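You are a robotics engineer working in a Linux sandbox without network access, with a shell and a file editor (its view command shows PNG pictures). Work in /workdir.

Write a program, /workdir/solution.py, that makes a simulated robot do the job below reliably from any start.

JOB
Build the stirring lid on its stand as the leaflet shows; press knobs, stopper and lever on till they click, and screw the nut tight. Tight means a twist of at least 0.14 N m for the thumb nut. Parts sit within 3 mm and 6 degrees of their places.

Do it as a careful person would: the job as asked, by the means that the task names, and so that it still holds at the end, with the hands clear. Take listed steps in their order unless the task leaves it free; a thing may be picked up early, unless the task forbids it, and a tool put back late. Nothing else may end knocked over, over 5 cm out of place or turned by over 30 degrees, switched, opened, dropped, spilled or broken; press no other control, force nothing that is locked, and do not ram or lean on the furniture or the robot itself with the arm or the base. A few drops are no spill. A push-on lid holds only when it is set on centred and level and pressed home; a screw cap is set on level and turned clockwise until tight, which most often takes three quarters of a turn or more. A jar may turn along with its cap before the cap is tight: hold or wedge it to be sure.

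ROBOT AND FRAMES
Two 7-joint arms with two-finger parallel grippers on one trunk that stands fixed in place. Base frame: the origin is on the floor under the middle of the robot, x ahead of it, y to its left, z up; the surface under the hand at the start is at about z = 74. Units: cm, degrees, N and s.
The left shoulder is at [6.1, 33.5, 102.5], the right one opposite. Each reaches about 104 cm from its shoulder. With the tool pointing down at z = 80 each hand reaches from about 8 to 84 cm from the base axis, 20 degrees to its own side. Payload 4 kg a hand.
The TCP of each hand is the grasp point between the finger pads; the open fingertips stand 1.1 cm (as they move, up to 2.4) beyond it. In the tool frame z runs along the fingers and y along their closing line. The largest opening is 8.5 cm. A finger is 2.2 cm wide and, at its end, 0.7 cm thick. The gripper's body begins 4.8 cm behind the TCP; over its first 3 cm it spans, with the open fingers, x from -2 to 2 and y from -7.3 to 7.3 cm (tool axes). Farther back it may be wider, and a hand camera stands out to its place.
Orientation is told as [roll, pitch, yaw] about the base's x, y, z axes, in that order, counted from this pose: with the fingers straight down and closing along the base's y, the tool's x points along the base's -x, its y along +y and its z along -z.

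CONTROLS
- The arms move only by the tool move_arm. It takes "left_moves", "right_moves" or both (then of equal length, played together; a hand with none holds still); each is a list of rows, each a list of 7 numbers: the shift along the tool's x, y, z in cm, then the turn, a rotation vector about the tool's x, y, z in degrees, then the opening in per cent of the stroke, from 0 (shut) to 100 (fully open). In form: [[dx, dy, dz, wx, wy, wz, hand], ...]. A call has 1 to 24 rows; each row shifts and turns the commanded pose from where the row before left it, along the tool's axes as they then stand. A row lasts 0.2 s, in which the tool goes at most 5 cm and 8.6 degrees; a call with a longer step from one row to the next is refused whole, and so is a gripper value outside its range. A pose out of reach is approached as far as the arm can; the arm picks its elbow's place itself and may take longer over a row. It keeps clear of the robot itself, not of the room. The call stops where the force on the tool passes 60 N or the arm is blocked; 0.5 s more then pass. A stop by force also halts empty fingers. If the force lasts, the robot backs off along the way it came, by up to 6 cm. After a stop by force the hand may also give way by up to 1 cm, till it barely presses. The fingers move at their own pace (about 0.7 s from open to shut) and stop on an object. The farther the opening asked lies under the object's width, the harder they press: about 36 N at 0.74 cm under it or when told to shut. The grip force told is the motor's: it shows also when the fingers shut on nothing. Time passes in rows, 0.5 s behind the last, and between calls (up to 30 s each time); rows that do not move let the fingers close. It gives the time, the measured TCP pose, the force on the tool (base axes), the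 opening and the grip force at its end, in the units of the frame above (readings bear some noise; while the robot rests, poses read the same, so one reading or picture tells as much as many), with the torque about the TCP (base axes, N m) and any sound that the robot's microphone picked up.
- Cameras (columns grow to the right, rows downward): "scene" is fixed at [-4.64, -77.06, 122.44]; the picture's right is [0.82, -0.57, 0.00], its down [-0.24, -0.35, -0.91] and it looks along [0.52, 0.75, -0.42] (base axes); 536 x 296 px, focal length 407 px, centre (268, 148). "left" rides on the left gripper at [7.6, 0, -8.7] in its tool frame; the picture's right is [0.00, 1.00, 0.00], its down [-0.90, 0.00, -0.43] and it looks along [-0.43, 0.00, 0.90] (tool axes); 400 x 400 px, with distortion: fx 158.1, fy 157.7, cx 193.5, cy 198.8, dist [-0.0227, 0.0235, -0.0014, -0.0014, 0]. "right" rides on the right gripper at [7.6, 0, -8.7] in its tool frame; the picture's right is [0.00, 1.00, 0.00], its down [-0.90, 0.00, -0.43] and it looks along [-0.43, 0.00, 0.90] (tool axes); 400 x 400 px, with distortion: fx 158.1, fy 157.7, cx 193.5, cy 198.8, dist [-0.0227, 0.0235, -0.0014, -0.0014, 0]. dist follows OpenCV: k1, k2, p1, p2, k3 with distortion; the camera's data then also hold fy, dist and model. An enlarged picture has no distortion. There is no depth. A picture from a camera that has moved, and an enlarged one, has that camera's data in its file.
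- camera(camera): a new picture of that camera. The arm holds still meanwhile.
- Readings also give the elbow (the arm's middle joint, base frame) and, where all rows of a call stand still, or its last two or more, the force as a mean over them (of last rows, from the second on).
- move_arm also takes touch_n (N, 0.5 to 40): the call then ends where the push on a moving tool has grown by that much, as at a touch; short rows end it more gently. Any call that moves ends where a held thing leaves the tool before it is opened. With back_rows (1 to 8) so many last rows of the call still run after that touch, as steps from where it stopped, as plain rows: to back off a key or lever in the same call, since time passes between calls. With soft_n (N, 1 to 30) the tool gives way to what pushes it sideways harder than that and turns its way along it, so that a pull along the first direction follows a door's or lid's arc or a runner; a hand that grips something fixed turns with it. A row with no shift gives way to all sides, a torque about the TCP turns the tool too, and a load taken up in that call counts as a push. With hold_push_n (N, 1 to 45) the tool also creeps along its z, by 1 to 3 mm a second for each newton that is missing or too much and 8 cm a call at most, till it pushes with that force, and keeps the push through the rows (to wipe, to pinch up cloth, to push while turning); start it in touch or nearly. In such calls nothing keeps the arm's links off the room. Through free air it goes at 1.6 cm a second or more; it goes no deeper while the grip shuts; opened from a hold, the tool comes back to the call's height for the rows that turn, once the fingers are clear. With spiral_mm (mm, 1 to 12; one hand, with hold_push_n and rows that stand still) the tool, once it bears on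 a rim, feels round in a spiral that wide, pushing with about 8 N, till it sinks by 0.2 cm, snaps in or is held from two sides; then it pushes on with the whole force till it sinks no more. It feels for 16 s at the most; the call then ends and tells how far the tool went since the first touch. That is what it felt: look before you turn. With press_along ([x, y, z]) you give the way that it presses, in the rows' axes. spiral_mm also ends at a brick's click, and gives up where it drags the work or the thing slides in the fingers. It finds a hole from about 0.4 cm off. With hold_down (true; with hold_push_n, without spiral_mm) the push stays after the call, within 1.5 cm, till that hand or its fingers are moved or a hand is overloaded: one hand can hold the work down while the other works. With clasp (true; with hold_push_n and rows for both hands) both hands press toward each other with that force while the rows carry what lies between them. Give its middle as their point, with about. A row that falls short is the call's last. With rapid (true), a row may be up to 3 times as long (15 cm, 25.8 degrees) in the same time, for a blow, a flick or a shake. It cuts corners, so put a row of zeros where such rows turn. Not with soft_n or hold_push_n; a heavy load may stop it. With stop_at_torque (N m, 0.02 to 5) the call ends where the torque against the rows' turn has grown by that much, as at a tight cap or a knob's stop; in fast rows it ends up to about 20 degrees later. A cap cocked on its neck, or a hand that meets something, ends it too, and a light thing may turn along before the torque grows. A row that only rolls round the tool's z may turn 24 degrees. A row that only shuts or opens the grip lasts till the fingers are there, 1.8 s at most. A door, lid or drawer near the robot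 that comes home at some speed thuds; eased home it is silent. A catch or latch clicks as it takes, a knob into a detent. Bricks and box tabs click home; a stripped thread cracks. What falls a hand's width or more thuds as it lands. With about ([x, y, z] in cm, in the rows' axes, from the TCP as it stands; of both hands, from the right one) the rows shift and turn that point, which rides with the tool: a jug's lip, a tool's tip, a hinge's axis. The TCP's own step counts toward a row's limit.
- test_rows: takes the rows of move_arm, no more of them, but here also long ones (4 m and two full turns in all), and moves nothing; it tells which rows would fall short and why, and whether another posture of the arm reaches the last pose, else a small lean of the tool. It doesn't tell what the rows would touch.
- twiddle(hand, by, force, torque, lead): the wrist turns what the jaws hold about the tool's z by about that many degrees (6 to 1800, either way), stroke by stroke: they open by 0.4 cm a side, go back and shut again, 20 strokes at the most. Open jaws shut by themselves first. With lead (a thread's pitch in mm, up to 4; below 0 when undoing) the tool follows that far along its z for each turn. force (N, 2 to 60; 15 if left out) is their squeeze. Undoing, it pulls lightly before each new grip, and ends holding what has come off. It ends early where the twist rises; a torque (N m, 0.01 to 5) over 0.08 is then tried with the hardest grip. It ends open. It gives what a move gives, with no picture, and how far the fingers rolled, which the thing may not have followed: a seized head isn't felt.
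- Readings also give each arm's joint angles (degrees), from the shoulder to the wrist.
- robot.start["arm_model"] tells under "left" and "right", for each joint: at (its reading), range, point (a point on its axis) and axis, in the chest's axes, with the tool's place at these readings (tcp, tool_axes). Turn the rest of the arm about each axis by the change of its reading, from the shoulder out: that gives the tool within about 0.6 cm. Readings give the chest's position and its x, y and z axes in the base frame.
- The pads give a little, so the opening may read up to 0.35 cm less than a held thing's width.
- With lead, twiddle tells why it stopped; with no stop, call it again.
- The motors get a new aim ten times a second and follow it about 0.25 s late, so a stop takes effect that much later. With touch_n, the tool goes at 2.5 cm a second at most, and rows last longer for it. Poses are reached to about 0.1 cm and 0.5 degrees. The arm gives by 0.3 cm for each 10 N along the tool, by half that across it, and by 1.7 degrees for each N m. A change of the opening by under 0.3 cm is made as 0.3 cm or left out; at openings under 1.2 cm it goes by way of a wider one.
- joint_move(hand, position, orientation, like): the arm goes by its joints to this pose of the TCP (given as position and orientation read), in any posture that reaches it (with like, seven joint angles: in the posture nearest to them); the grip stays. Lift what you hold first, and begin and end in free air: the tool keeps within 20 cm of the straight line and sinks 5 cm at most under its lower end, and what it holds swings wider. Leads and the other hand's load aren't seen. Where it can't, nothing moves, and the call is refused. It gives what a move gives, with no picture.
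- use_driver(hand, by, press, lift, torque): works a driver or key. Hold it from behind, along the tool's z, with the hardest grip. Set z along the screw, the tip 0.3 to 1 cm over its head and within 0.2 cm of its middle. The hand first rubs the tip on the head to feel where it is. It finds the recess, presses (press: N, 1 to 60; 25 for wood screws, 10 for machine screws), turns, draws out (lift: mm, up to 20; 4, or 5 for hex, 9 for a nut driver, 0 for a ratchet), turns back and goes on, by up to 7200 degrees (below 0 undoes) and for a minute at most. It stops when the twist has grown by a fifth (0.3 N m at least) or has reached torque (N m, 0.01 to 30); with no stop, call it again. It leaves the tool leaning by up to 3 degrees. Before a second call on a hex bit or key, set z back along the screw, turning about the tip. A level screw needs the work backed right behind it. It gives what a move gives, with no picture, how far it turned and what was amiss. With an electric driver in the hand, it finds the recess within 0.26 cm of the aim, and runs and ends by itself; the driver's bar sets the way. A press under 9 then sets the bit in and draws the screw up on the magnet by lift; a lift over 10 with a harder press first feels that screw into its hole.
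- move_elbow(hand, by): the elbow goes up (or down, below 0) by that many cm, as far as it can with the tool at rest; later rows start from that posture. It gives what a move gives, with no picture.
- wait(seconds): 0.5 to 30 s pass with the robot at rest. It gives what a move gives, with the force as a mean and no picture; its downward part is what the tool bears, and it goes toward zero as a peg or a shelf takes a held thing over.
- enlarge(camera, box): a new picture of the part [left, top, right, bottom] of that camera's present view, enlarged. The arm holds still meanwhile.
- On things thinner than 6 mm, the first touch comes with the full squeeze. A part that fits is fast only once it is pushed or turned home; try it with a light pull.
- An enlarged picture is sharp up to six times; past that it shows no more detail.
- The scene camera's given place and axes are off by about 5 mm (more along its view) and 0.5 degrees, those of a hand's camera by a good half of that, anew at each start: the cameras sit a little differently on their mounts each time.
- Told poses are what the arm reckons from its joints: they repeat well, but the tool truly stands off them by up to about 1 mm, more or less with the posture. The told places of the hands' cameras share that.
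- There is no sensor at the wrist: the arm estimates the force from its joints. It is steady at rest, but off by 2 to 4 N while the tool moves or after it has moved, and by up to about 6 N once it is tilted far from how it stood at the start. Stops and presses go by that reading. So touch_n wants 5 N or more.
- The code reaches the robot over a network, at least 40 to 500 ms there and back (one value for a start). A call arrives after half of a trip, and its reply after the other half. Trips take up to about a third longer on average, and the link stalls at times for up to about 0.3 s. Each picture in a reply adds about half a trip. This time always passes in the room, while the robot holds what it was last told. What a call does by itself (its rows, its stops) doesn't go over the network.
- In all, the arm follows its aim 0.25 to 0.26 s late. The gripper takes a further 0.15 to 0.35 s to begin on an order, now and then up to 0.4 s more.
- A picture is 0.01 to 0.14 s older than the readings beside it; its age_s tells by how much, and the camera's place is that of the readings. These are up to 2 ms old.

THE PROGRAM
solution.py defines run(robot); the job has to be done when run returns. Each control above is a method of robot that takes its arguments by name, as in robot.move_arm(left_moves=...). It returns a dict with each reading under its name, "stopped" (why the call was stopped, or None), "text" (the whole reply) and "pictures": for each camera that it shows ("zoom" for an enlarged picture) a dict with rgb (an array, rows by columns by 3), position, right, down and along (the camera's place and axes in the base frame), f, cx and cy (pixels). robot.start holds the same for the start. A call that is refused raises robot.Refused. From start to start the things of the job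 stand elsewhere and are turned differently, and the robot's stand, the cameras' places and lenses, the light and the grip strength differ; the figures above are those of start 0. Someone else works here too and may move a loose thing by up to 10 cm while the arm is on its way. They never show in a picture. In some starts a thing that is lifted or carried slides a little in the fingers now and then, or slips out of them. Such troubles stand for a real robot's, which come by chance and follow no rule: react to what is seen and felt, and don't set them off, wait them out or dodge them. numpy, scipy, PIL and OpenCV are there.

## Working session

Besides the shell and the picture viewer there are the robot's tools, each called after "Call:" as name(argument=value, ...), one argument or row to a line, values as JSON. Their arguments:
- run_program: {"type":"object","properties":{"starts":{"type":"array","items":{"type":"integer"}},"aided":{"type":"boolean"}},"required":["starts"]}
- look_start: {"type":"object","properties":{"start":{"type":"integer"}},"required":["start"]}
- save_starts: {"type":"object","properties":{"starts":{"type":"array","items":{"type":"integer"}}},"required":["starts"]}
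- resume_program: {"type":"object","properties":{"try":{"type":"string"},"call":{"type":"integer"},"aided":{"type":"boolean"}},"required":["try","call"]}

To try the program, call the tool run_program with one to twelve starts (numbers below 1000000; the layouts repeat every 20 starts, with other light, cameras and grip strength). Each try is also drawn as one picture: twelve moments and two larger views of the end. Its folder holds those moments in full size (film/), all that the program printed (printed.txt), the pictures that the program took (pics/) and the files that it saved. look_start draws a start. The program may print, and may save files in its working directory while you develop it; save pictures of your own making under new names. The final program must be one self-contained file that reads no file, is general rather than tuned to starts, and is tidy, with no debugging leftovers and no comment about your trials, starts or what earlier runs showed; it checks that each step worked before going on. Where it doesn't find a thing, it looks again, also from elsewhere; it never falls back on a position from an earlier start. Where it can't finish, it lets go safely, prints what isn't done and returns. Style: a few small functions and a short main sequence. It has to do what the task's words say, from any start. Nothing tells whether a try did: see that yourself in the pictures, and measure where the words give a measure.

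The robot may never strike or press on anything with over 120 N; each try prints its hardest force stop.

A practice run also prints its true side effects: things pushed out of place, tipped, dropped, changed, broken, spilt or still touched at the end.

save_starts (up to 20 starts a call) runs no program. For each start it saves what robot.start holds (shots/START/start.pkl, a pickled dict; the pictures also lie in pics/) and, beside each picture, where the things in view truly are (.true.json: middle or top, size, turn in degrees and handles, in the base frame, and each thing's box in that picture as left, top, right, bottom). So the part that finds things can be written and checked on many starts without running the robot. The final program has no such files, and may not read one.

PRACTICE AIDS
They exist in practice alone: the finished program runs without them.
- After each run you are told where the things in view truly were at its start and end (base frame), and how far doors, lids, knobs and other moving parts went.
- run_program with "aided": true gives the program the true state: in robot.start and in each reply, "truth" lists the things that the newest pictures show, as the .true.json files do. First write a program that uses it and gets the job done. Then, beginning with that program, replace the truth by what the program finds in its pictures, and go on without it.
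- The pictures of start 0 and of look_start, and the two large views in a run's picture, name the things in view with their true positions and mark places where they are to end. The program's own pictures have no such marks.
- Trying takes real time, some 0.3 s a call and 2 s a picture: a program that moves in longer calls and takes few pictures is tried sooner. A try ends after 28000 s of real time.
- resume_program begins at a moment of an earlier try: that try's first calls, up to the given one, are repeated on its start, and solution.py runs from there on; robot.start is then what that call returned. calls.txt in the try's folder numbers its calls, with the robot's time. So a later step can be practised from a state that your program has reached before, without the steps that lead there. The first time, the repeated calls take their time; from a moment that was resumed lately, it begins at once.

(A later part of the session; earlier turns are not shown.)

```bash
cd /workdir && cat src/d_arm.py src/e_parts.py
```

```text
# ------------------------------------------------------------------------------------------- arms

STROKE = 8.5
DOWN = np.diag([-1.0, 1.0, -1.0, 1.0])
CAMERA = frame(Y, [-0.9026, 0, -0.4304], [-0.4304, 0, 0.9026], [7.6, 0, -8.7])


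class Kinematics:
    """Postures of a seven-joint arm, from the robot's own model of it."""

    def __init__(self, model, chest, outward):
        self.points = np.array(model["point"]) + chest
        self.axes = np.array(model["axis"])
        self.at = np.array(model["at"])
        self.range = np.array(model["range"])
        self.tool = frame(*model["tool_axes"], np.array(model["tcp"]) + chest)
        self.outward = outward
        straight = self.links(np.zeros(7))
        axes = np.array([link[:3, :3] @ axis for link, axis in zip(straight, self.axes)])
        self.signs = np.sign(np.where(np.arange(7) % 2, axes[:, 1], axes[:, 2]))
        self.straight_tool = (straight[-1] @ self.tool)[:3, :3]
        self.shoulder = np.r_[self.points[0, :2], self.points[1, 2]]
        ends = [self.shoulder, self.points[3], self.points[5], self.tool[:3, 3]]
        self.lengths = np.linalg.norm(np.diff(ends, axis=0), axis=1)

    def links(self, joints):
        moves = [shift(*point) @ turn(unit(axis), change) @ shift(*-point)
                 for point, axis, change in zip(self.points, self.axes, joints - self.at)]
        return list(itertools.accumulate(moves, np.matmul))

    def pose(self, joints):
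        return self.links(joints)[-1] @ self.tool

    def follow(self, joints, tool):
        """The posture that an arm comes to when it goes from some joint angles straight to a pose."""
        for _ in range(4):
            now = self.pose(joints)
            rates = np.column_stack([difference(now, self.pose(joints + way)) for way in np.eye(7)])
            joints = joints + np.linalg.lstsq(rates, difference(now, tool), rcond=0.01)[0]
        return joints

    def postures(self, tool):
        """The elbow-up postures that reach a pose, and how awkward each is."""
        upper, fore, hand = self.lengths
        wrist = tool[:3, 3] - hand * tool[:3, 2]
        span = np.linalg.norm(wrist - self.shoulder)
        if not (1.0 + abs(upper - fore) < span < upper + fore - 1.5 and -25 < wrist[1] * self.outward < 52):
            return np.zeros((0, 7)), np.zeros(0)
        along = unit(wrist - self.shoulder)
        side = unit(np.cross(Z, along))
        foot = (span ** 2 + upper ** 2 - fore ** 2) / (2 * span)
        swivel = np.arange(-30.0, 51.0, 5.0)
        out = (np.outer(np.cos(np.radians(swivel)), np.cross(along, side))
               + np.outer(np.sin(np.radians(swivel)), side * self.outward))
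        elbow = foot * along + np.sqrt(upper ** 2 - foot ** 2) * out
        z = unit(elbow)
        y = unit(np.cross(z, span * along - elbow))
        arm = np.stack([np.cross(y, z), y, z], axis=2)
        bend = angle(elbow[0], span * along - elbow[0])
        hand = (arm @ turn(Y, bend)[:3, :3]).transpose(0, 2, 1) @ tool[:3, :3] @ self.straight_tool.T
        joints = self.signs * np.column_stack([euler_zyz(arm), np.full(len(z), bend), euler_zyz(hand)])
        room = np.minimum(joints - self.range[:, 0], self.range[:, 1] - joints)
        room = np.column_stack([room + [0, 0, 0, 3, 0, 0, 0], abs(joints[:, 5]) - 8])
        cost = (np.clip(1 - room / 25, 0, None) ** 2).sum(axis=1) * 3 + ((swivel - 5) / 40) ** 2
        sideways = (self.shoulder + elbow)[:, 1] * self.outward
        good = (room.min(axis=1) > 7) & (sideways < 50) & (sideways > -8)
        return joints[good], cost[good]


def euler_zyz(turns):
    return np.degrees(np.column_stack([np.arctan2(turns[:, 1, 2], turns[:, 0, 2]),
                                       np.arccos(np.clip(turns[:, 2, 2], -1, 1)),
                                       np.arctan2(turns[:, 2, 1], -turns[:, 2, 0])]))


class Arm:
    """One arm with its gripper and its camera."""

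    def __init__(self, robot, side, readings):
        self.robot, self.side, self.readings = robot, side, readings
        self.outward = 1 if side == "left" else -1
        self.kinematics = Kinematics(robot.start["arm_model"][side], robot.start["chest position"], self.outward)
        self.opening = STROKE
        self.mount, self.skew, self.balance = IDENTITY, IDENTITY, np.ones(3)
        self.held, self.hold, self.gripped = None, None, 0.0
        self.shunned = []

    def reading(self, name):
        return np.array(self.readings[f"{self.side}_{name}"])

    @property
    def told(self):
        tool = np.eye(4)
        tool[:3, :3] = Rotation.from_euler("xyz", self.reading("orientation"), degrees=True).as_matrix()
        return placed(tool @ DOWN, self.reading("position"))

    @property
    def pose(self):
        return self.told @ self.skew

    @property
    def width(self):
        return float(self.reading("gripper_width"))

    def call(self, name, **arguments):
        try:
            reply = getattr(self.robot, name)(**arguments)
        except self.robot.Refused as refusal:
            raise Trouble(f"the robot refused a move: {refusal}") from None
        self.readings.update(reply)
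        return reply

    def rows(self, steps, **options):
        """Plays steps of the tool; gives the last reply."""
        rows = [[*map(float, step), 100 * self.opening / STROKE] for step in steps]
        for first in range(0, len(rows), 24):
            reply = self.call("move_arm", **{f"{self.side}_moves": rows[first:first + 24]}, **options)
            if reply["stopped"]:
                break
        return reply

    def move(self, *goals, pace=4.0, **options):
        """Goes in straight lines, at most `pace` cm a row, and comes to rest at each goal."""
        steps, now = [], self.told
        for goal in goals:
            start, whole = now, difference(now, goal @ inverse(self.skew))
            count = int(max(np.linalg.norm(whole[:3]) / pace, np.linalg.norm(whole[3:]) / 8.0)) + 1
            for done in range(1, count + 1):
                after = stepped(start, whole * done / count)
                steps.append(difference(now, after))
                now = after
            steps.append(np.zeros(6))
        return self.rows(steps, **options)

    def grip(self, opening):
        self.opening = float(np.clip(opening, 0, STROKE))
        return self.rows([np.zeros(6)])

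    def posture(self, tool):
        """The best posture for a pose and its cost, or None if the pose is out of reach."""
        joints, cost = self.kinematics.postures(tool)
        if not len(joints) or any(distance(tool, pose) < 4 and abs(tool - pose)[:3, :3].max() < 0.3 for pose in self.shunned):
            return None
        cost = cost + (((joints - self.reading("joint angles")) / 200) ** 2).sum(axis=1)
        return joints[cost.argmin()], cost.min()

    def swing_to(self, tool, joints):
        angles = Rotation.from_matrix((tool @ DOWN)[:3, :3]).as_euler("xyz", degrees=True)
        return self.call("joint_move", hand=self.side, position=tool[:3, 3].tolist(),
                         orientation=angles.tolist(), like=joints.tolist())

    def look(self, point, radius):
        """An enlarged picture of what lies within the radius of a point."""
        seen = apply(inverse(self.told @ CAMERA @ self.mount), point)
        slope = seen[:2] / seen[2]
        half = np.clip(158 * radius / seen[2] * np.sqrt(1 + slope @ slope), 33, 199)
        middle = np.clip([193.5, 198.8] + 158 * slope, half, 400 - half)
        return View(self.picture(*(middle - half), *(middle + half)), self)

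    def panorama(self):
        """One sharp picture of all that lies ahead of the fingers, put together from enlarged ones."""
        whole, focal, centre = np.zeros((800, 1160, 3), np.uint8), 495.0, np.array([580.0, 600.0])
        for left, top in itertools.product((0, 128, 256), (0, 128)):
            tile = self.picture(left, top, left + 136, top + 136)
            zoom = focal / tile["f"]
            onto = np.column_stack([zoom * np.eye(2), centre - zoom * np.array([tile["cx"], tile["cy"]])])
            cv2.warpAffine(tile["rgb"], onto, whole.shape[1::-1], whole, borderMode=cv2.BORDER_TRANSPARENT)
        return View({**tile, "rgb": whole, "f": focal, "cx": centre[0], "cy": centre[1]}, self)

    def picture(self, *box):
        return self.call("enlarge", camera=self.side, box=[int(round(edge)) for edge in box])["pictures"]["zoom"]



# ------------------------------------------------------------------------------------------ parts

class Kind:
    """What is known of a sort of thing: its shape, its symmetry, how it may lie and where to hold it.

    A grip is (middle, closing axis, width, half sizes of the touched patch); the first is the best.
    `rests` are the tilts in which it lies on a flat top, upright first; `leans` are others it may have.
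    `hole` is the radius of a blind hole in its underside, if only that tells its two ends apart.
    """

    def __init__(self, name, shape, spins=1, flips=False, rests=(), leans=(), grips=(), hole=0.0, stands=()):
        self.name, self.shape, self.grips, self.hole = name, shape, grips, hole
        self.round = spins > 4
        self.rests, self.leans = [np.eye(4), *rests], list(leans)
        self.stands = stands or self.rests
        self.flip = shift(z=shape.corners[:, 2].max() + shape.corners[:, 2].min()) @ turn(X, 180)
        self.symmetries = np.array([turn(Z, 360 * spin / spins) @ flip for spin in range(spins)
                                    for flip in [np.eye(4), self.flip][:1 + flips]])

    def nearest(self, pose, other):
        """Of all poses that look like one pose, that which is turned least from another."""
        alike = pose @ self.symmetries
        pose = alike[(alike[:, :3, :3] * other[:3, :3]).sum(axis=(1, 2)).argmax()]
        return pose @ turn(Z, difference(pose, other)[5] * self.round)


def turned(name, pieces, width, band, flips=False, hole=0.0, **looks):
    """A round part, held by a band of its side or from end to end."""
    shape = Shape(pieces, 0.1, **looks)
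    height, (low, high) = 2 * shape.middle[2], band
    return Kind(name, shape, 24, flips, hole=hole, rests=[turn(Y, tilt) for tilt in (90, 180)[:2 - flips]],
                leans=[turn(Y, tilt) for tilt in (45, 135)[:2 - flips]],
                stands=[turn(Y, tilt) for tilt in ((0, 15, 30, 90) if width > 1.3 * height else (0, 90))],
                grips=[((0, 0, (low + high) / 2), Y, width, (0, 0, (high - low) / 2)),
                       ((0, 0, height / 2), Z, height, (width / 4, width / 4, 0))])


def pin(colour, radius, bottom, top, at=(0, 0)):
    return lathe(colour, (radius, bottom), (radius, top - 0.12), (radius - 0.08, top), at=at, sides=16)


def radial_grips(height, width, half):
    return [((0, 0, height), turn(Z, yaw)[:3, 1], width, (0, 0, half)) for yaw in range(0, 180, 30)]


PAIR = (-1, 1)
SIDES = [turn(X, 90), turn(X, -90), turn(X, 180)]
KNOB_PINS = [(3.0, 3.8), (-3.0, 3.8), (-3.0, -3.8), (3.0, -3.8)]

STAND = Kind("stand", Shape([
    block("slate", (-7.24, 9.72), (-6.98, 6.98), (0, 1.0), 0.06), *hoop("white", 5.02, 5.75, 8.13, 8.15),
    *[block("yellow", (6.3, 7.28), (1.24 * side, 1.8 * side), (8.15, 8.9)) for side in PAIR],
    block("", (6.3, 7.28), (-1.8, 1.8), (1.0, 8.15)), rod("", 1.0, 1.0, 2.9, sides=12),
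    *[block("", (2.3 * side, 3.3 * side), (-0.8, 0.8), (1.0, 4.2)) for side in PAIR],
    *[rod("", 0.3, 1.0, 7.6, (3.8 * x, 3.8 * y), 8) for x in PAIR for y in PAIR]], 0.4, creases=False))
SMALL_BOARD = Kind("board of small parts", Shape([
    block("wood", (-10.95, 10.95), (-10.95, 10.95), (0, 1.2), 0.05), rod("dark", 0.75, 1.2, 1.95, (3.46, -7.8), 16),
    *[rod("", 0.25, 1.2, 2.05, (-7.53, y), 12) for y in (-7.8, -2.6, 2.6, 7.8)],
    rod("", 0.36, 1.2, 2.4, (-2.03, 2.6), 12), rod("", 0.26, 1.2, 2.25, (-2.03, -2.6), 12),
    block("", (1.96, 4.96), (7.2, 8.4), (1.2, 1.9)), block("", (7.77, 9.15), (-5, -4), (1.2, 2.4))], 0.5, creases=False))
LARGE_BOARD = Kind("board of large parts", Shape([
    block("wood", (-12.7, 12.7), (-11.45, 11.45), (0, 1.2), 0.05), rod("dark", 0.88, 1.2, 3.25, (7.7, -4.97), 16),
    *[block("", (5.0, 10.4), (y - 0.3, y + 0.3), (1.2, 2.0)) for y in (3.45, 8.25)]], 0.5, creases=False))
LEAFLET = Kind("leaflet", Shape([block("white", (0, 0.3), (-21.3, 21.3), (z, z + 2)).moved(turn(Y, 29))
                                 for z in range(0, 34, 2)], 1.5, creases=False))

PADDLE = Kind("paddle", Shape([
    block("steel", (-3.58, 3.58), (-0.15, 0.15), (2.35, 5.2), 0.05), rod("steel", 0.6, 2.4, 5.7, sides=16),
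    lathe("steel", (0.4, 12.6), (0.4, 13.3), (0.3, 13.5), sides=16), rod("", 0.39, 0, 12.7, sides=16)], 0.15, sheen=0.3),
    spins=2, leans=[turn(X, 90)], grips=radial_grips(11.6, 0.8, 1.5))
LID = Kind("lid", Shape([
    rod("white", 5.9, 0.7, 1.3, sides=48), block("white", (5.7, 11.2), (-1.1, 1.1), (0.8, 1.8), 0.1),
    rod("white", 1.1, 1.2, 2.1), rod("white", 0.7, 1.2, 2.1, (0, 3.6), 24), rod("", 4.95, 0, 0.7),
    *[pin("white", 0.3, 1.2, 2.3, at) for at in KNOB_PINS], pin("white", 0.35, 1.2, 2.5, (4.6, 0)),
    pin("white", 0.25, 1.7, 2.8, (9.2, 0)), block("dark", (-5.2, -3.2), (-1, 1), (1.89, 1.9)),
    block("", (-5.7, -2.5), (-1.5, 1.5), (1.2, 1.5)),
    *[block("", (-5.75, -2.45), (1.5 * side, 1.78 * side), (1.2, 2.3)) for side in PAIR],
    *[block("", (1.55 * side - 4.1, 1.75 * side - 4.1), (-1.4, 1.4), (1.2, 2.1)) for side in PAIR]], 0.2),
    grips=radial_grips(1.7, 2.2, 0.4) + [((9.8, 0, 1.3), Y, 2.2, (1.0, 0, 0.4))])
KNOB = turned("knob", [lathe("blue", (0.79, 0.53), (0.79, 1.73), (0.58, 1.95)), rod("blue", 0.755, 0, 0.7)],
              1.5, (0.2, 1.75), hole=0.33)
STOPPER = turned("stopper", [lathe("white", (0.655, 0.75), (0.655, 2.07), (0.53, 2.18)),
                             lathe("white", (0.29, 0), (0.38, 0.16), (0.38, 0.75))], 1.3, (0.8, 2.05))
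SHUTTER = Kind("shutter", Shape([
    block("dark", (-1.5, 1.5), (-1.4, 1.4), (0, 0.3)), block("dark", (-0.83, 0.83), (-0.58, 0.58), (0.2, 1.6)),
    pin("dark", 0.24, 1.5, 2.5)], 0.12), spins=2, leans=[turn(axis, tilt) for axis in (X, Y) for tilt in (60, 120)],
    grips=[((0, 0, 1.0), Y, 1.2, (0.8, 0, 0.55)), ((0, 0, 1.0), X, 1.7, (0, 0.55, 0.55))])
SHORT_SPRING = turned("short spring", [rod("gold coil", 0.46, 0.02, 1.13)], 1.0, (0.05, 1.1), flips=True, creases=False)
LEVER = Kind("lever", Shape([
    rod("red", 0.8, 0, 2.2), pin("red", 0.245, 2.1, 3.0), block("red", (0.5, 2.37), (-0.69, 0.69), (1.21, 2.08), 0.06),
    block("red", (2.25, 5.78), (-0.88, 0.88), (1.84, 2.38), 0.06)], 0.15),
    rests=[turn(Y, 20.3), *SIDES[:2]], leans=SIDES[2:], stands=[turn(Y, 20.3), *SIDES[:2]],
    grips=[((0, 0, 1.2), Y, 1.6, (0, 0, 0.95)), ((2.5, 0, 1.8), X, 6.6, (0, 0.3, 0.5))])
SEAL = turned("seal", [rod("orange", 0.96, 0, 0.8)], 1.9, (0, 0.8), flips=True)
LONG_SPRING = turned("long spring", [rod("steel coil", 0.64, 0.08, 1.72)], 1.4, (0.1, 1.7), flips=True, creases=False)
LINK = Kind("link frame", Shape([
    *[rod("yellow", 0.66, 0, 0.7, (4.35 * end, 0), 24) for end in PAIR],
    *[beam("yellow", (3.95 * x, 0.41 * y), (2.2 * x, 1.9 * y), 0.38, 0, 0.68) for x in PAIR for y in PAIR],
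    *[beam("yellow", (-2.2, 1.9 * y), (2.2, 1.9 * y), 0.38, 0, 0.68) for y in PAIR]], 0.25),
    spins=2, flips=True, leans=SIDES[:1], grips=[((0, 0, 0.35), Y, 4.2, (1.5, 0, 0.35))])
WASHER = turned("washer", [rod("brass", 1.06, 0, 0.4)], 2.1, (0, 0.4), flips=True, sheen=0.55)
BAR = Kind("drive bar", Shape([
    rod("green", 0.9, 0, 1.0), block("green", (-2.96, 2.96), (-0.37, 0.37), (0.01, 0.99))], 0.15),
    spins=2, flips=True, leans=SIDES[:1],
    grips=[((0, 0, 0.5), Y, 1.8, (0, 0, 0.5)), ((0, 0, 0.5), X, 6.0, (0, 0.35, 0.45))])
NUT = turned("thumb nut", [lathe("dark", (1.19, 0), (1.22, 1.5), (0.85, 1.68))], 2.4, (0.1, 1.5), hole=0.42, sheen=0.55)

FIXTURES = [STAND, SMALL_BOARD, LARGE_BOARD, LEAFLET]
PLAINEST_FIRST = [LID, LINK, PADDLE, LEVER, BAR, KNOB, SEAL, WASHER, SHUTTER, NUT, STOPPER, LONG_SPRING, SHORT_SPRING]

Seat = collections.namedtuple("Seat", "kind base pose lead click", defaults=[False])
SEATS = [
    Seat(PADDLE, STAND, shift(z=1.0), 1.9),
    Seat(LID, STAND, shift(z=7.48), 7.0),
    *[Seat(KNOB, LID, shift(*at, 1.3), 1.0, click=True) for at in KNOB_PINS],
    Seat(STOPPER, LID, shift(0, 3.6, 1.35), 0.75, click=True),
    Seat(SHUTTER, LID, shift(-4.1, 0, 1.9), 0.4),
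    Seat(SHORT_SPRING, LID, shift(9.2, 0, 1.8), 1.0),
    Seat(LEVER, LID, shift(4.6, 0, 1.3), 1.2, click=True),
    Seat(SEAL, LID, shift(z=2.1), 4.9),
    Seat(LONG_SPRING, LID, shift(z=2.9), 4.1),
    Seat(LINK, LID, shift(0.25, 0, 3.5), 0.9),
    Seat(WASHER, LID, shift(z=4.7), 2.3),
    Seat(BAR, LID, shift(z=5.1), 1.9),
    Seat(NUT, LID, shift(z=6.1), 0.9)]


class Thing:
    """A thing on the table and where it was last seen."""

    def __init__(self, kind, pose=None):
        self.kind, self.shape, self.pose = kind, kind.shape, pose
        self.fitted = False

    @property
    def middle(self):
        return apply(self.pose, self.shape.middle)


def hand_boxes(width):
    """Boxes round the gripper in the tool frame: the fingertips, the knuckles, and all that is behind them."""
    half, tip = width / 2, fingertip(width)
    tips = [((-1.1, half, tip - 3.75), (1.1, half + 0.68, tip)), ((-0.8, half, tip - 3.75), (0.8, half + 1.35, tip - 0.45))]
    knuckles = [((-1.95, half + 0.3, tip - 7.0), (1.95, half + 3.3, tip - 3.7))]
    rest = [((-2.0, 0, -10.0), (2.0, 7.3, -4.5)), ((-5.2, 0, -13.0), (3.8, 3.8, -7.9)), ((3.8, 0, -11.7), (10.2, 2.0, -7.9)),
            ((-4.5, 0, -17.0), (8.3, 4.5, -13.0)), ((-4.7, 0, -37.0), (4.7, 4.7, -17.0))]
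    return np.array(tips), np.array(knuckles), np.array(rest)


@functools.cache
def hand_points(width):
    """Points over the surfaces of the fingertips, of the knuckles and of the rest of the hand."""
    def cover(boxes, spacing):
        found = []
        for low, high in boxes:
            axes = [np.linspace(a, b, int((b - a) / spacing) + 2) for a, b in zip(low, high)]
            grid = np.stack(np.meshgrid(*axes), axis=-1).reshape(-1, 3)
            found.append(grid[((grid == low) | (grid == high)).any(axis=1)])
        return np.vstack(found + [points * [1, -1, 1] for points in found])

    return [cover(boxes, spacing) for boxes, spacing in zip(hand_boxes(width), (0.45, 0.9, 2.2))]


class Relief:
    """How high things stand over each spot of the table, as they are and widened by three margins."""

    CORNER, CELL, SIZE = np.array([5.0, -90.0]), 0.1, (1900, 950)
    EXACT, TIGHT, EASY, LOOSE = range(4)

    def __init__(self, things, table):
        exact = np.full(self.SIZE, table, np.float32)
        pieces = [apply(thing.pose, piece.corners) for thing in things for piece in thing.shape.pieces]
        for corners in sorted(pieces, key=lambda corners: corners[:, 2].max()):
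            cells = (16 * (corners[:, :2] - self.CORNER) / self.CELL).astype(np.int32)
            cv2.fillConvexPoly(exact, cv2.convexHull(cells), float(corners[:, 2].max()), cv2.LINE_4, 4)
        discs = [cv2.getStructuringElement(cv2.MORPH_ELLIPSE, (size, size)) for size in (3, 9)]
        self.maps = [exact, *[cv2.dilate(exact, disc) for disc in discs], cv2.dilate(exact, np.ones((23, 23)))]

    def height(self, points, margin):
        cells = np.rint((points[..., :2] - self.CORNER) / self.CELL).astype(int)
        return self.maps[margin][np.clip(cells[..., 1], 0, self.SIZE[0] - 1), np.clip(cells[..., 0], 0, self.SIZE[1] - 1)]

    def gaps(self, tools, points, margin):
        """For each pose of the tool, how far the lowest of its points is above what lies under it."""
        spread = points @ tools[:, :3, :3].transpose(0, 2, 1) + tools[:, None, :3, 3]
        return (spread[..., 2] - self.height(spread, margin)).min(axis=1)
```

```bash
cd /workdir && cat src/f_find.py src/g_move.py src/h_survey.py
```

```text
# ---------------------------------------------------------------------------------- telling things

CROSS = 0.5 * np.array([0 * X, X, -X, Y, -Y])


def candidates(kind, views, level, blockers=()):
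    """Places where the pictures show a patch of a kind's colour and about its size."""
    own = np.vstack([piece.corners for piece in kind.shape.pieces if piece.colour == kind.shape.colours[0]])
    radius = np.sort(np.ptp(own, axis=0))[1] / 2
    found = []
    for view in views:
        eye = view.camera[:3, 3]
        shrink = min(4 * (eye[2] - level) / (radius * view.focal), 1.0)
        like = cv2.resize(view.likeness(kind.shape.colours[0]), None, fx=shrink, fy=shrink, interpolation=cv2.INTER_AREA)
        blob = cv2.GaussianBlur(like, (0, 0), 2.5) - cv2.GaussianBlur(like, (0, 0), 6.0)
        for row, column in np.argwhere((blob == cv2.dilate(blob, np.ones((7, 7)))) & (blob > 0.06)):
            ray = view.ray((np.array([column, row]) + 0.5) / shrink - 0.5)
            point = eye + ray * (level - eye[2]) / ray[2]
            if ray[2] < -0.4 and view.shows(point + CROSS, blockers).sum() > 3:
                found.append((blob[row, column], point))
    places = []
    for _, point in sorted(found, key=lambda pair: -pair[0]):
        if all(np.linalg.norm(point - other) > max(radius, 1.0) for other in places):
            places.append(point)
    return places


def attitudes(kind, tilt):
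    """A tilt turned to every heading that makes a difference."""
    if kind.round and abs(tilt[2, 2]) > 0.99:
        return [tilt]
    return [turn(Z, yaw) @ tilt for yaw in range(0, 360, 15 if kind.shape.radius < 4 else 6)]


def hole_shows(kind, pose, views, blockers):
    """Evidence that the end which the pose takes for the underside is the one with the hole."""
    circle = np.array([turn(Z, yaw)[:3, 0] for yaw in range(0, 360, 20)])
    radius, evidence = kind.shape.corners[:, 0].max(), 0.0
    for view, (sign, end) in itertools.product(views, ((1, pose), (-1, pose @ kind.flip))):
        facing = unit(view.camera[:3, 3] - end[:3, 3]) @ -end[:3, 2]
        inner, outer = apply(end, 0.5 * kind.hole * circle), apply(end, 0.72 * radius * circle)
        if facing > 0.3 and view.shows(inner, blockers).all():
            shade = [np.median(np.log(sample(view.smooth, view.project(ring)[None]).sum(axis=2) + 10))
                     for ring in (inner, outer[view.shows(outer, blockers)])]
            evidence += sign * facing ** 2 * np.clip(shade[1] - shade[0] - 0.15, -0.2, 0.3)
    return evidence


def seated(kind, pose, views, relief, blockers):
    """Fits a thing without changing its tilt, set down on the top that it is nearest to."""
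    pose, _ = fit(kind.shape, pose, views, LEVEL, reach=0.5, blockers=blockers)
    corners = apply(pose, kind.shape.corners)
    foot = corners[:, 2].min()
    drops = relief.height(corners[corners[:, 2] < foot + 0.05], Relief.EXACT) - foot
    drop = drops[abs(drops).argmin()]
    if abs(drop) > 0.35:
        return pose, fit(kind.shape, pose, views, LEVEL, reach=0.2, blockers=blockers)[1] - 0.15
    return fit(kind.shape, shift(z=drop) @ pose, views, SLIDING, reach=0.2, blockers=blockers)


def distinct(ranks, count):
    """The best few of some scored poses that are turned well away from one another."""
    chosen = []
    for score, pose in ranks:
        if len(chosen) < count and all(np.linalg.norm(difference(pose, other)[3:]) > 40 for _, other in chosen):
            chosen.append((score, pose))
    return chosen


def recognise(kind, middle, views, relief, blockers):
    """The likeliest pose of a thing of this kind near a point, and how well it explains the pictures."""
    slack = 1.5 + 2 * np.linalg.norm((kind.shape.pieces[0].corners.mean(axis=0) - kind.shape.middle)[:2])
    ranked = [match(kind.shape, attitudes(kind, tilt), middle, views, slack) for tilt in kind.rests + kind.leans]
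    best = max(ranks[0][0] for ranks in ranked)
    if best < 0.3:
        return ranked[0][0][1], 0.0
    tried = []
    for number, ranks in enumerate(ranked):
        for score, pose in distinct(ranks, 1 if kind.round else 4):
            if score < 0.85 * best:
                continue
            if number < len(kind.rests):
                tried.append(seated(kind, pose, views, relief, blockers))
            pose, share = fit(kind.shape, pose, views, blockers=blockers)
            tried.append((pose, share - 0.12))
    pose, share = max(tried, key=lambda pair: pair[1])
    return pose, share * ramp(best, 0.2, 0.6)


# ------------------------------------------------------------------------------------ moving about

TOOL_TURNS = np.array([turn(Z, yaw) @ turn(Y, pitch) @ DOWN for yaw in range(0, 360, 15) for pitch in (0, -15, 15, -30, 30)])


class Bench:
    """The two arms, and what is known of the things on the table."""

    def __init__(self, robot):
        readings = dict(robot.start)
        self.arms = [Arm(robot, side, readings) for side in ("left", "right")]
        self.table, self.unseen = 74.0, 15.0
        self.things, self.reliefs = [], {}

    def seat_pose(self, seat):
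        return self.one(seat.base).pose @ seat.pose

    def all(self, kind):
        return [thing for thing in self.things if thing.kind is kind]

    def one(self, kind):
        return self.all(kind)[0]

    def around(self, *without):
        return [thing for thing in self.things if thing.pose is not None and thing not in without]

    def blockers(self, *without):
        held = [(arm.held.shape, arm.pose @ arm.hold) for arm in self.arms if arm.held and arm.held not in without]
        return [(thing.shape, thing.pose) for thing in self.around(*without)] + held

    def relief(self, *without):
        """The heights of all but some things; until the parts are known, room is kept for the tallest."""
        things = self.around(*without)
        key = (self.table + self.unseen, *[thing.pose.tobytes() for thing in things])
        if key not in self.reliefs:
            self.reliefs = {key: Relief(things, key[0])}
        return self.reliefs[key]

    def headroom(self, arm, tools):
        """How far the hand and its load stay over everything, at each of some poses."""
        points = [*hand_points(round(arm.width, 1))]
        if arm.held:
            points.append(apply(arm.hold, arm.held.shape.corners[::3]))
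        return self.relief().gaps(np.asarray(tools), np.vstack(points), Relief.LOOSE)


def raised(pose, height):
    return shift(z=height) @ pose


def park(bench, arm):
    home = np.array([38, 46 * arm.outward, bench.table + 38])
    if np.linalg.norm(arm.pose[:3, 3] - home) > 3:
        poses = [shift(*home) @ turn(Z, yaw) @ DOWN for yaw in range(0, 360, 20)]
        go(bench, arm, min(filter(arm.posture, poses), key=lambda pose: arm.posture(pose)[1]))


def travel(bench, arm, goal):
    """Brings a hand to a pose, with the other one out of the way."""
    for other in bench.arms:
        if other is not arm:
            park(bench, other)
    if not go(bench, arm, goal):
        park(bench, arm)
        if not go(bench, arm, goal):
            arm.shunned.append(goal)
            raise Trouble("the hand does not get to a pose")


def go(bench, arm, goal, straight=False):
    """Rises as far as the way needs, crosses over, and comes straight down on the goal; tells if it got there."""
    now, final = arm.pose, arm.posture(goal)
    if final is None:
        return False
    cross = cross_straight if straight or abs(final[0] - arm.reading("joint angles")).max() < 35 else cross_by_joints
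    lifts = [[(lift, raised(pose, lift)) for lift in (0, 1.5, 3, 5, 8, 11, 15, 20, 26)] for pose in (now, goal)]
    ends = [[(lift, pose) for lift, pose in end if bench.headroom(arm, [pose])[0] > 1.2 and (not lift or arm.posture(pose))]
            for end in lifts]
    for (_, up), (_, over) in sorted(itertools.product(*ends), key=lambda pair: pair[0][0] + pair[1][0]):
        if cross(bench, arm, up, over, goal):
            miss = difference(arm.pose, goal)
            return np.linalg.norm(miss[:3]) < 0.5 and np.linalg.norm(miss[3:]) < 3
    return False


def cross_straight(bench, arm, up, over, goal):
    way = difference(up, over)
    if bench.headroom(arm, [stepped(up, way * share) for share in np.linspace(0, 1, 30)]).min() < 1.0:
        return False
    arm.move(*[corner for corner, end in ((up, arm.pose), (over, goal)) if distance(corner, end) > 0.2], goal)
    return True


def cross_by_joints(bench, arm, up, over, goal):
    first, last = arm.kinematics.follow(arm.reading("joint angles"), up), arm.posture(over)[0]
    room = bench.headroom(arm, [arm.kinematics.pose(joints) for joints in np.linspace(first, last, 40)])
    if room.min() < 1.0 or room[8:-8].min() < 2.0:
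        return False
    if distance(arm.pose, up) > 0.2:
        arm.move(up)
    first = arm.reading("joint angles")
    stages = int((abs(last - first) / [45, 45, 45, 45, 45, 45, 110]).max()) + 1
    try:
        for joints in np.linspace(first, last, stages + 1)[1:-1]:
            arm.swing_to(arm.kinematics.pose(joints), joints)
        arm.swing_to(over, last)
        arm.move(goal)
    except Trouble:
        go(bench, arm, goal, straight=True)
    return True


def viewpoint(bench, arm, target, direction, span, yaw=None):
    """The handiest clear pose in which the camera looks at a target from a direction, or None."""
    direction = unit(np.array(direction, float))
    sights = -direction @ TOOL_TURNS[:, :3, :3]
    ahead, aside = np.degrees([np.arctan2(-sights[:, 0], sights[:, 2]), np.arcsin(sights[:, 1])])
    options = []
    for tool in TOOL_TURNS[(ahead > -10) & (ahead < 27) & (abs(aside) < 35)]:
        turning = np.linalg.norm(difference(arm.pose, tool)[3:]) if yaw is None else abs(wrapped(heading(-tool[:3, 0]) - yaw))
        for extra in (0, 3, 6, 10):
            pose = placed(tool, target + (span + extra) * direction - tool[:3, :3] @ CAMERA[:3, 3])
            options.append((turning / 50 + angle(tool[:3, 2], -Z) / 25 + extra / 3, pose))
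    best = np.inf, None
    for cost, pose in sorted(options, key=lambda option: option[0]):
        posture = cost < best[0] and bench.headroom(arm, [pose])[0] > 1.5 and arm.posture(pose)
        if posture and cost + posture[1] < best[0]:
            best = cost + posture[1], pose
    return best[1]


def look_from(bench, arm, target, radius, directions, span):
    """Pictures of a target from those of the directions that the hand can take."""
    views = []
    for direction in directions:
        pose = viewpoint(bench, arm, target, direction, span)
        if pose is not None:
            travel(bench, arm, pose)
            views.append(arm.look(target, radius))
    return views


# --------------------------------------------------------------------------------------- surveying

def camera_over(bench, x, y, height, yaw=0.0):
    return shift(x, y, bench.table + height) @ turn(Z, yaw) @ DOWN @ shift(*-CAMERA[:3, 3])


def oblongs(view, colour, level, size):
    """Poses of the patches of a colour, at a height, that have about the size of an oblong."""
    grid = np.stack(np.meshgrid(np.arange(15, 80, 0.25), np.arange(-70, 70, 0.25), level, indexing="ij"), axis=-1)[:, :, 0]
    mask = (sample(view.likeness(colour), view.project(grid)) > 0.4) & view.shows(grid, through_fingers=True)
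    mask = cv2.morphologyEx(mask.astype(np.uint8), cv2.MORPH_OPEN, np.ones((3, 3)))
    for gap in (1, 7):
        closed = cv2.morphologyEx(mask, cv2.MORPH_CLOSE, np.ones((gap, gap)))
        for contour in cv2.findContours(closed, cv2.RETR_EXTERNAL, cv2.CHAIN_APPROX_SIMPLE)[0]:
            middle, sides, yaw = cv2.minAreaRect(grid[contour[:, 0, 1], contour[:, 0, 0], :2].astype(np.float32))
            for quarter in range(4):
                if abs(np.roll(sides, quarter) - size).max() < 2.6:
                    yield shift(*middle) @ turn(Z, yaw + 90 * quarter)


def find_fixture(bench, kind, views, skew=180):
    """Finds the stand or a board by the slab that it has on the table, turned no more than so far."""
    slab = kind.shape.pieces[0]
    low, high = slab.corners.min(axis=0), slab.corners.max(axis=0)
    found = [(IDENTITY, 0.0)]
    for view in views:
        for pose in oblongs(view, slab.colour, bench.table + high[2], (high - low)[:2]):
            pose = pose @ shift(*-(low + high)[:2] / 2, bench.table)
            if abs(heading(pose[:3, 0])) <= skew:
                found.append(fit(kind.shape, pose, views, np.multiply(SLIDING, 2), reach=1.5, blockers=bench.blockers()))
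    pose, share = max(found, key=lambda pair: pair[1])
    if share > 0.45:
        bench.things.append(Thing(kind, pose))
    return share > 0.45


def find_leaflet(bench, views):
    behind = shift(*bench.one(STAND).pose[:3, 3]) @ shift(11.5)
    tries = [fit(LEAFLET.shape, behind @ shift(y=aside) @ turn(Z, yaw), views, (3, 3, 0.001, 0.01, 0.01, 8), reach=2.0)
             for aside in (-6, -3, 0, 3, 6) for yaw in (-5, 5)]
    bench.things = [thing for thing in bench.things if thing.kind is not LEAFLET]
    bench.things.append(Thing(LEAFLET, max(tries, key=lambda pair: pair[1])[0]))


def find_stand(bench):
    for arm, x, y in zip(bench.arms * 2, (40, 40, 32, 32), (8, -5, 22, -20)):
        travel(bench, arm, camera_over(bench, x, y, 45))
        view = arm.panorama()
        if find_fixture(bench, STAND, [view]):
            return find_leaflet(bench, [view])
    raise Trouble("the stand is not to be seen")


def fingertip_views(bench, arm):
    """Pictures of those fingertips that stand out against the bare table."""
    eye, found = (arm.pose @ CAMERA)[:3, 3], []
    for tip in apply(arm.pose, [(1, 4.5 * side, 0) for side in PAIR]):
        behind = eye + (tip - eye) * (bench.table - eye[2]) / (tip[2] - eye[2])
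        ahead, aside, _ = behind - bench.one(STAND).pose[:3, 3]
        if -21 < ahead < 8 and abs(aside) > 13:
            found.append(arm.look(tip, 1))
    return found


def calibrate(bench, arm):
    """Finds how a camera sits on its hand, and its colour cast, from pictures of the stand and of the fingers."""
    stand = bench.one(STAND)
    target, views, tips = apply(stand.pose, [0, 0, 4]), [], []
    for yaw, lean in ((0, (0, -0.5)), (0, (0, 0.5)), (45, (-0.5, 0)), (90, (-0.3, 0)), (165, (0.1, 0)), (270, (-0.3, 0.1))):
        pose = viewpoint(bench, arm, target, (*lean, 1), 25, yaw * arm.outward)
        if pose is not None:
            travel(bench, arm, pose)
            views.append(arm.look(target, 12))
            tips += fingertip_views(bench, arm)
    return fit_mount(arm, stand, views, tips)


def fit_mount(arm, stand, views, tips):
    """Lays the stand and the fingers on the pictures by moving the camera on its hand; gives the share that agrees."""
    first, step = stand.pose, np.zeros(15)
    plate = apply(first, [[(x, y, 1.0) for x in np.linspace(-6, 9, 12) for y in (-6, 6)]])
    colour = np.median(np.hstack([sample(view.smooth, view.project(plate)) for view in views])[0], axis=0)
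    arm.balance = np.array([0.92, 1.0, 1.065]) * colour[1] / colour
    for extra, rise, reach in (([], 0.05, 1.2), ([], 0.05, 0.6), (tips, 0.15, 0.25), (tips, 0.15, 0.2)):
        def place(step):
            arm.skew = turn(step[12:])
            arm.mount = stepped(inverse(CAMERA) @ arm.skew @ CAMERA, step[:6])
            return [stepped(first, step[6:12])] * len(views) + [view.tool for view in extra]

        sightings = [(STAND.shape, view) for view in views] + [(fingers(view.width), view) for view in extra]
        spread = (0.25, 0.25, 0.4, 0.3, 0.3, 0.3, 1, 1, rise, 0.01, 0.01, 5, 0.15, 0.15, 0.4)
        step, share = adjust(sightings, place, spread, reach, step=step)
    stand.pose = place(step)[0]
    return share


def overlook(bench, arm, offsets, height):
    """Panoramas of an arm's side of the table, from places ahead of the stand and outward of it."""
    views, (x, y) = [], bench.one(STAND).pose[:2, 3]
    for ahead, outward in offsets:
        for yaw in (0, 15, -15, 30, -30):
            pose = camera_over(bench, x + ahead, y + outward * arm.outward, height, yaw)
            if arm.posture(pose) and bench.headroom(arm, [pose])[0] > 1.5:
                travel(bench, arm, pose)
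                views.append(arm.panorama())
                break
    return views


def taken(bench, point):
    """Whether a point is off the table, or filled by the leaflet or by a part that is already known."""
    behind = apply(inverse(bench.one(LEAFLET).pose), point)
    if behind[0] < -42 or abs(behind[1]) > 58 or behind[0] > (0.5 * behind[2] if abs(behind[1]) < 22 else 12):
        return True
    return any(
        piece.holds(apply(inverse(thing.pose), point), 0.3)
        for thing in bench.around() if thing.kind not in FIXTURES for piece in thing.shape.pieces)


def sightings(bench, kind, views, floor):
    """Yields the pose and the share of each likely sight of a kind of part that lies about as high as a floor."""
    offset = kind.shape.pieces[0].corners.mean(axis=0) - kind.shape.middle
    points = candidates(kind, views, floor + kind.shape.middle[2] + offset[2],
                        bench.blockers(*bench.all(SMALL_BOARD), *bench.all(LARGE_BOARD)))
    if kind is PADDLE and bench.all(LARGE_BOARD):
        points.insert(0, apply(bench.one(LARGE_BOARD).pose, (7.7, -4.97, 5.0)))
    for point in itertools.islice((point for point in points if not taken(bench, point)), 8):
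        seeing = sorted((view for view in views if view.shows(point[None])[0]),
                        key=lambda view: angle(view.camera[:3, 3] - point, Z))
        if seeing:
            yield recognise(kind, point - offset * Z, seeing[:2], bench.relief(), bench.blockers())


def take_stock(bench, views, kinds, floor):
    """Looks through panoramas for the parts whose places are not known."""
    for kind in kinds:
        wanted, doubtful = [thing for thing in bench.all(kind) if thing.pose is None], []
        for pose, share in sightings(bench, kind, views, floor) if wanted else ():
            if share < 0.55:
                doubtful.append((pose, share))
            elif not taken(bench, apply(pose, kind.shape.middle)):
                wanted.pop().pose = pose
            if not wanted:
                break
        for pose, share in sorted(doubtful, key=lambda pair: -pair[1]):
            if wanted and share > 0.3 and not taken(bench, apply(pose, kind.shape.middle)):
                wanted.pop().pose = pose


def survey(bench):
    """Finds the stand, sets the cameras right by it, and finds the boards, the leaflet and the parts."""
    find_stand(bench)
    views = []
    for arm, board, height in zip(bench.arms, (LARGE_BOARD, SMALL_BOARD), (40, 30)):
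        calibrate(bench, arm)
        bench.table = bench.one(STAND).pose[2, 3]
        side = overlook(bench, arm, ((-10, 16), (-10, 32)), height)
        find_fixture(bench, board, side, 45)
        views += side
    find_leaflet(bench, views)
    bench.things += [Thing(seat.kind) for seat in SEATS]
    bench.unseen = 0.0
    take_stock(bench, views, PLAINEST_FIRST, bench.table + 1.0)


def search(bench, thing):
    """Looks for a part that is not where it was: near there, then all over both sides of the table."""
    last, (x, y), thing.pose = thing.middle if thing.pose is not None else None, bench.one(STAND).pose[:2, 3], None
    places = [(-10, -16), (-10, -32), (-10, 16), (-10, 32), (-16, -8), (-4, -44), (-16, -44), (-16, 8), (-4, 44), (-2, -8)]
    if last is not None:
        places = [(min(last[0] - x - 4, -4), last[1] - y)] + places
    for ahead, aside in places:
        for arm in sorted(bench.arms, key=lambda arm: -arm.outward * (y + aside)):
            views = overlook(bench, arm, [(ahead, (aside + side) * arm.outward) for side in (-6, 6)], 32)
            if len(views) == 2:
                take_stock(bench, views, [thing.kind], bench.table + 1.0)
                break
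        if thing.pose is not None:
            return
    raise Trouble(f"the {thing.kind.name} is not to be seen")


def examine(bench, arm, thing):
    """Looks closely at a loose part from several sides; tells whether it is still there."""
    kind, middle = thing.kind, thing.middle
    radius, span = kind.shape.radius + 2.0, 17 + kind.shape.radius
    views = look_from(bench, arm, middle, radius, [(-0.1, 0.6, 1), (-0.55, 0, 1), (-0.1, -0.6, 1)], span)
    if len(views) < 2:
        views += look_from(bench, arm, middle, radius, [(0, 0, 1), (0.4, 0, 1)], span)
    if len(views) < 2:
        return False
    pose, share = recognise(kind, middle, views, bench.relief(thing), bench.blockers(thing))
    if share < 0.35:
        return False
    thing.pose = pose
    if kind.hole and not hole_is_down(bench, arm, thing, views):
        thing.pose = pose @ kind.flip
    return True


def hole_is_down(bench, arm, thing, views):
    """Looks at the ends of a part until it is plain whether the hole is in the end taken for its underside."""
    axis = unit(thing.pose[:3, 2] * [1, 1, 0])
    for side, veer in itertools.product((0, 25, -25), (0, 180)):
        evidence = hole_shows(thing.kind, thing.pose, views, bench.blockers(thing))
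        if abs(evidence) > 0.06:
            break
        views = views + look_from(bench, arm, thing.middle, 2.0, [apply(turn(Z, side + veer), axis) + 0.9 * Z], 18)
    return evidence > 0
```

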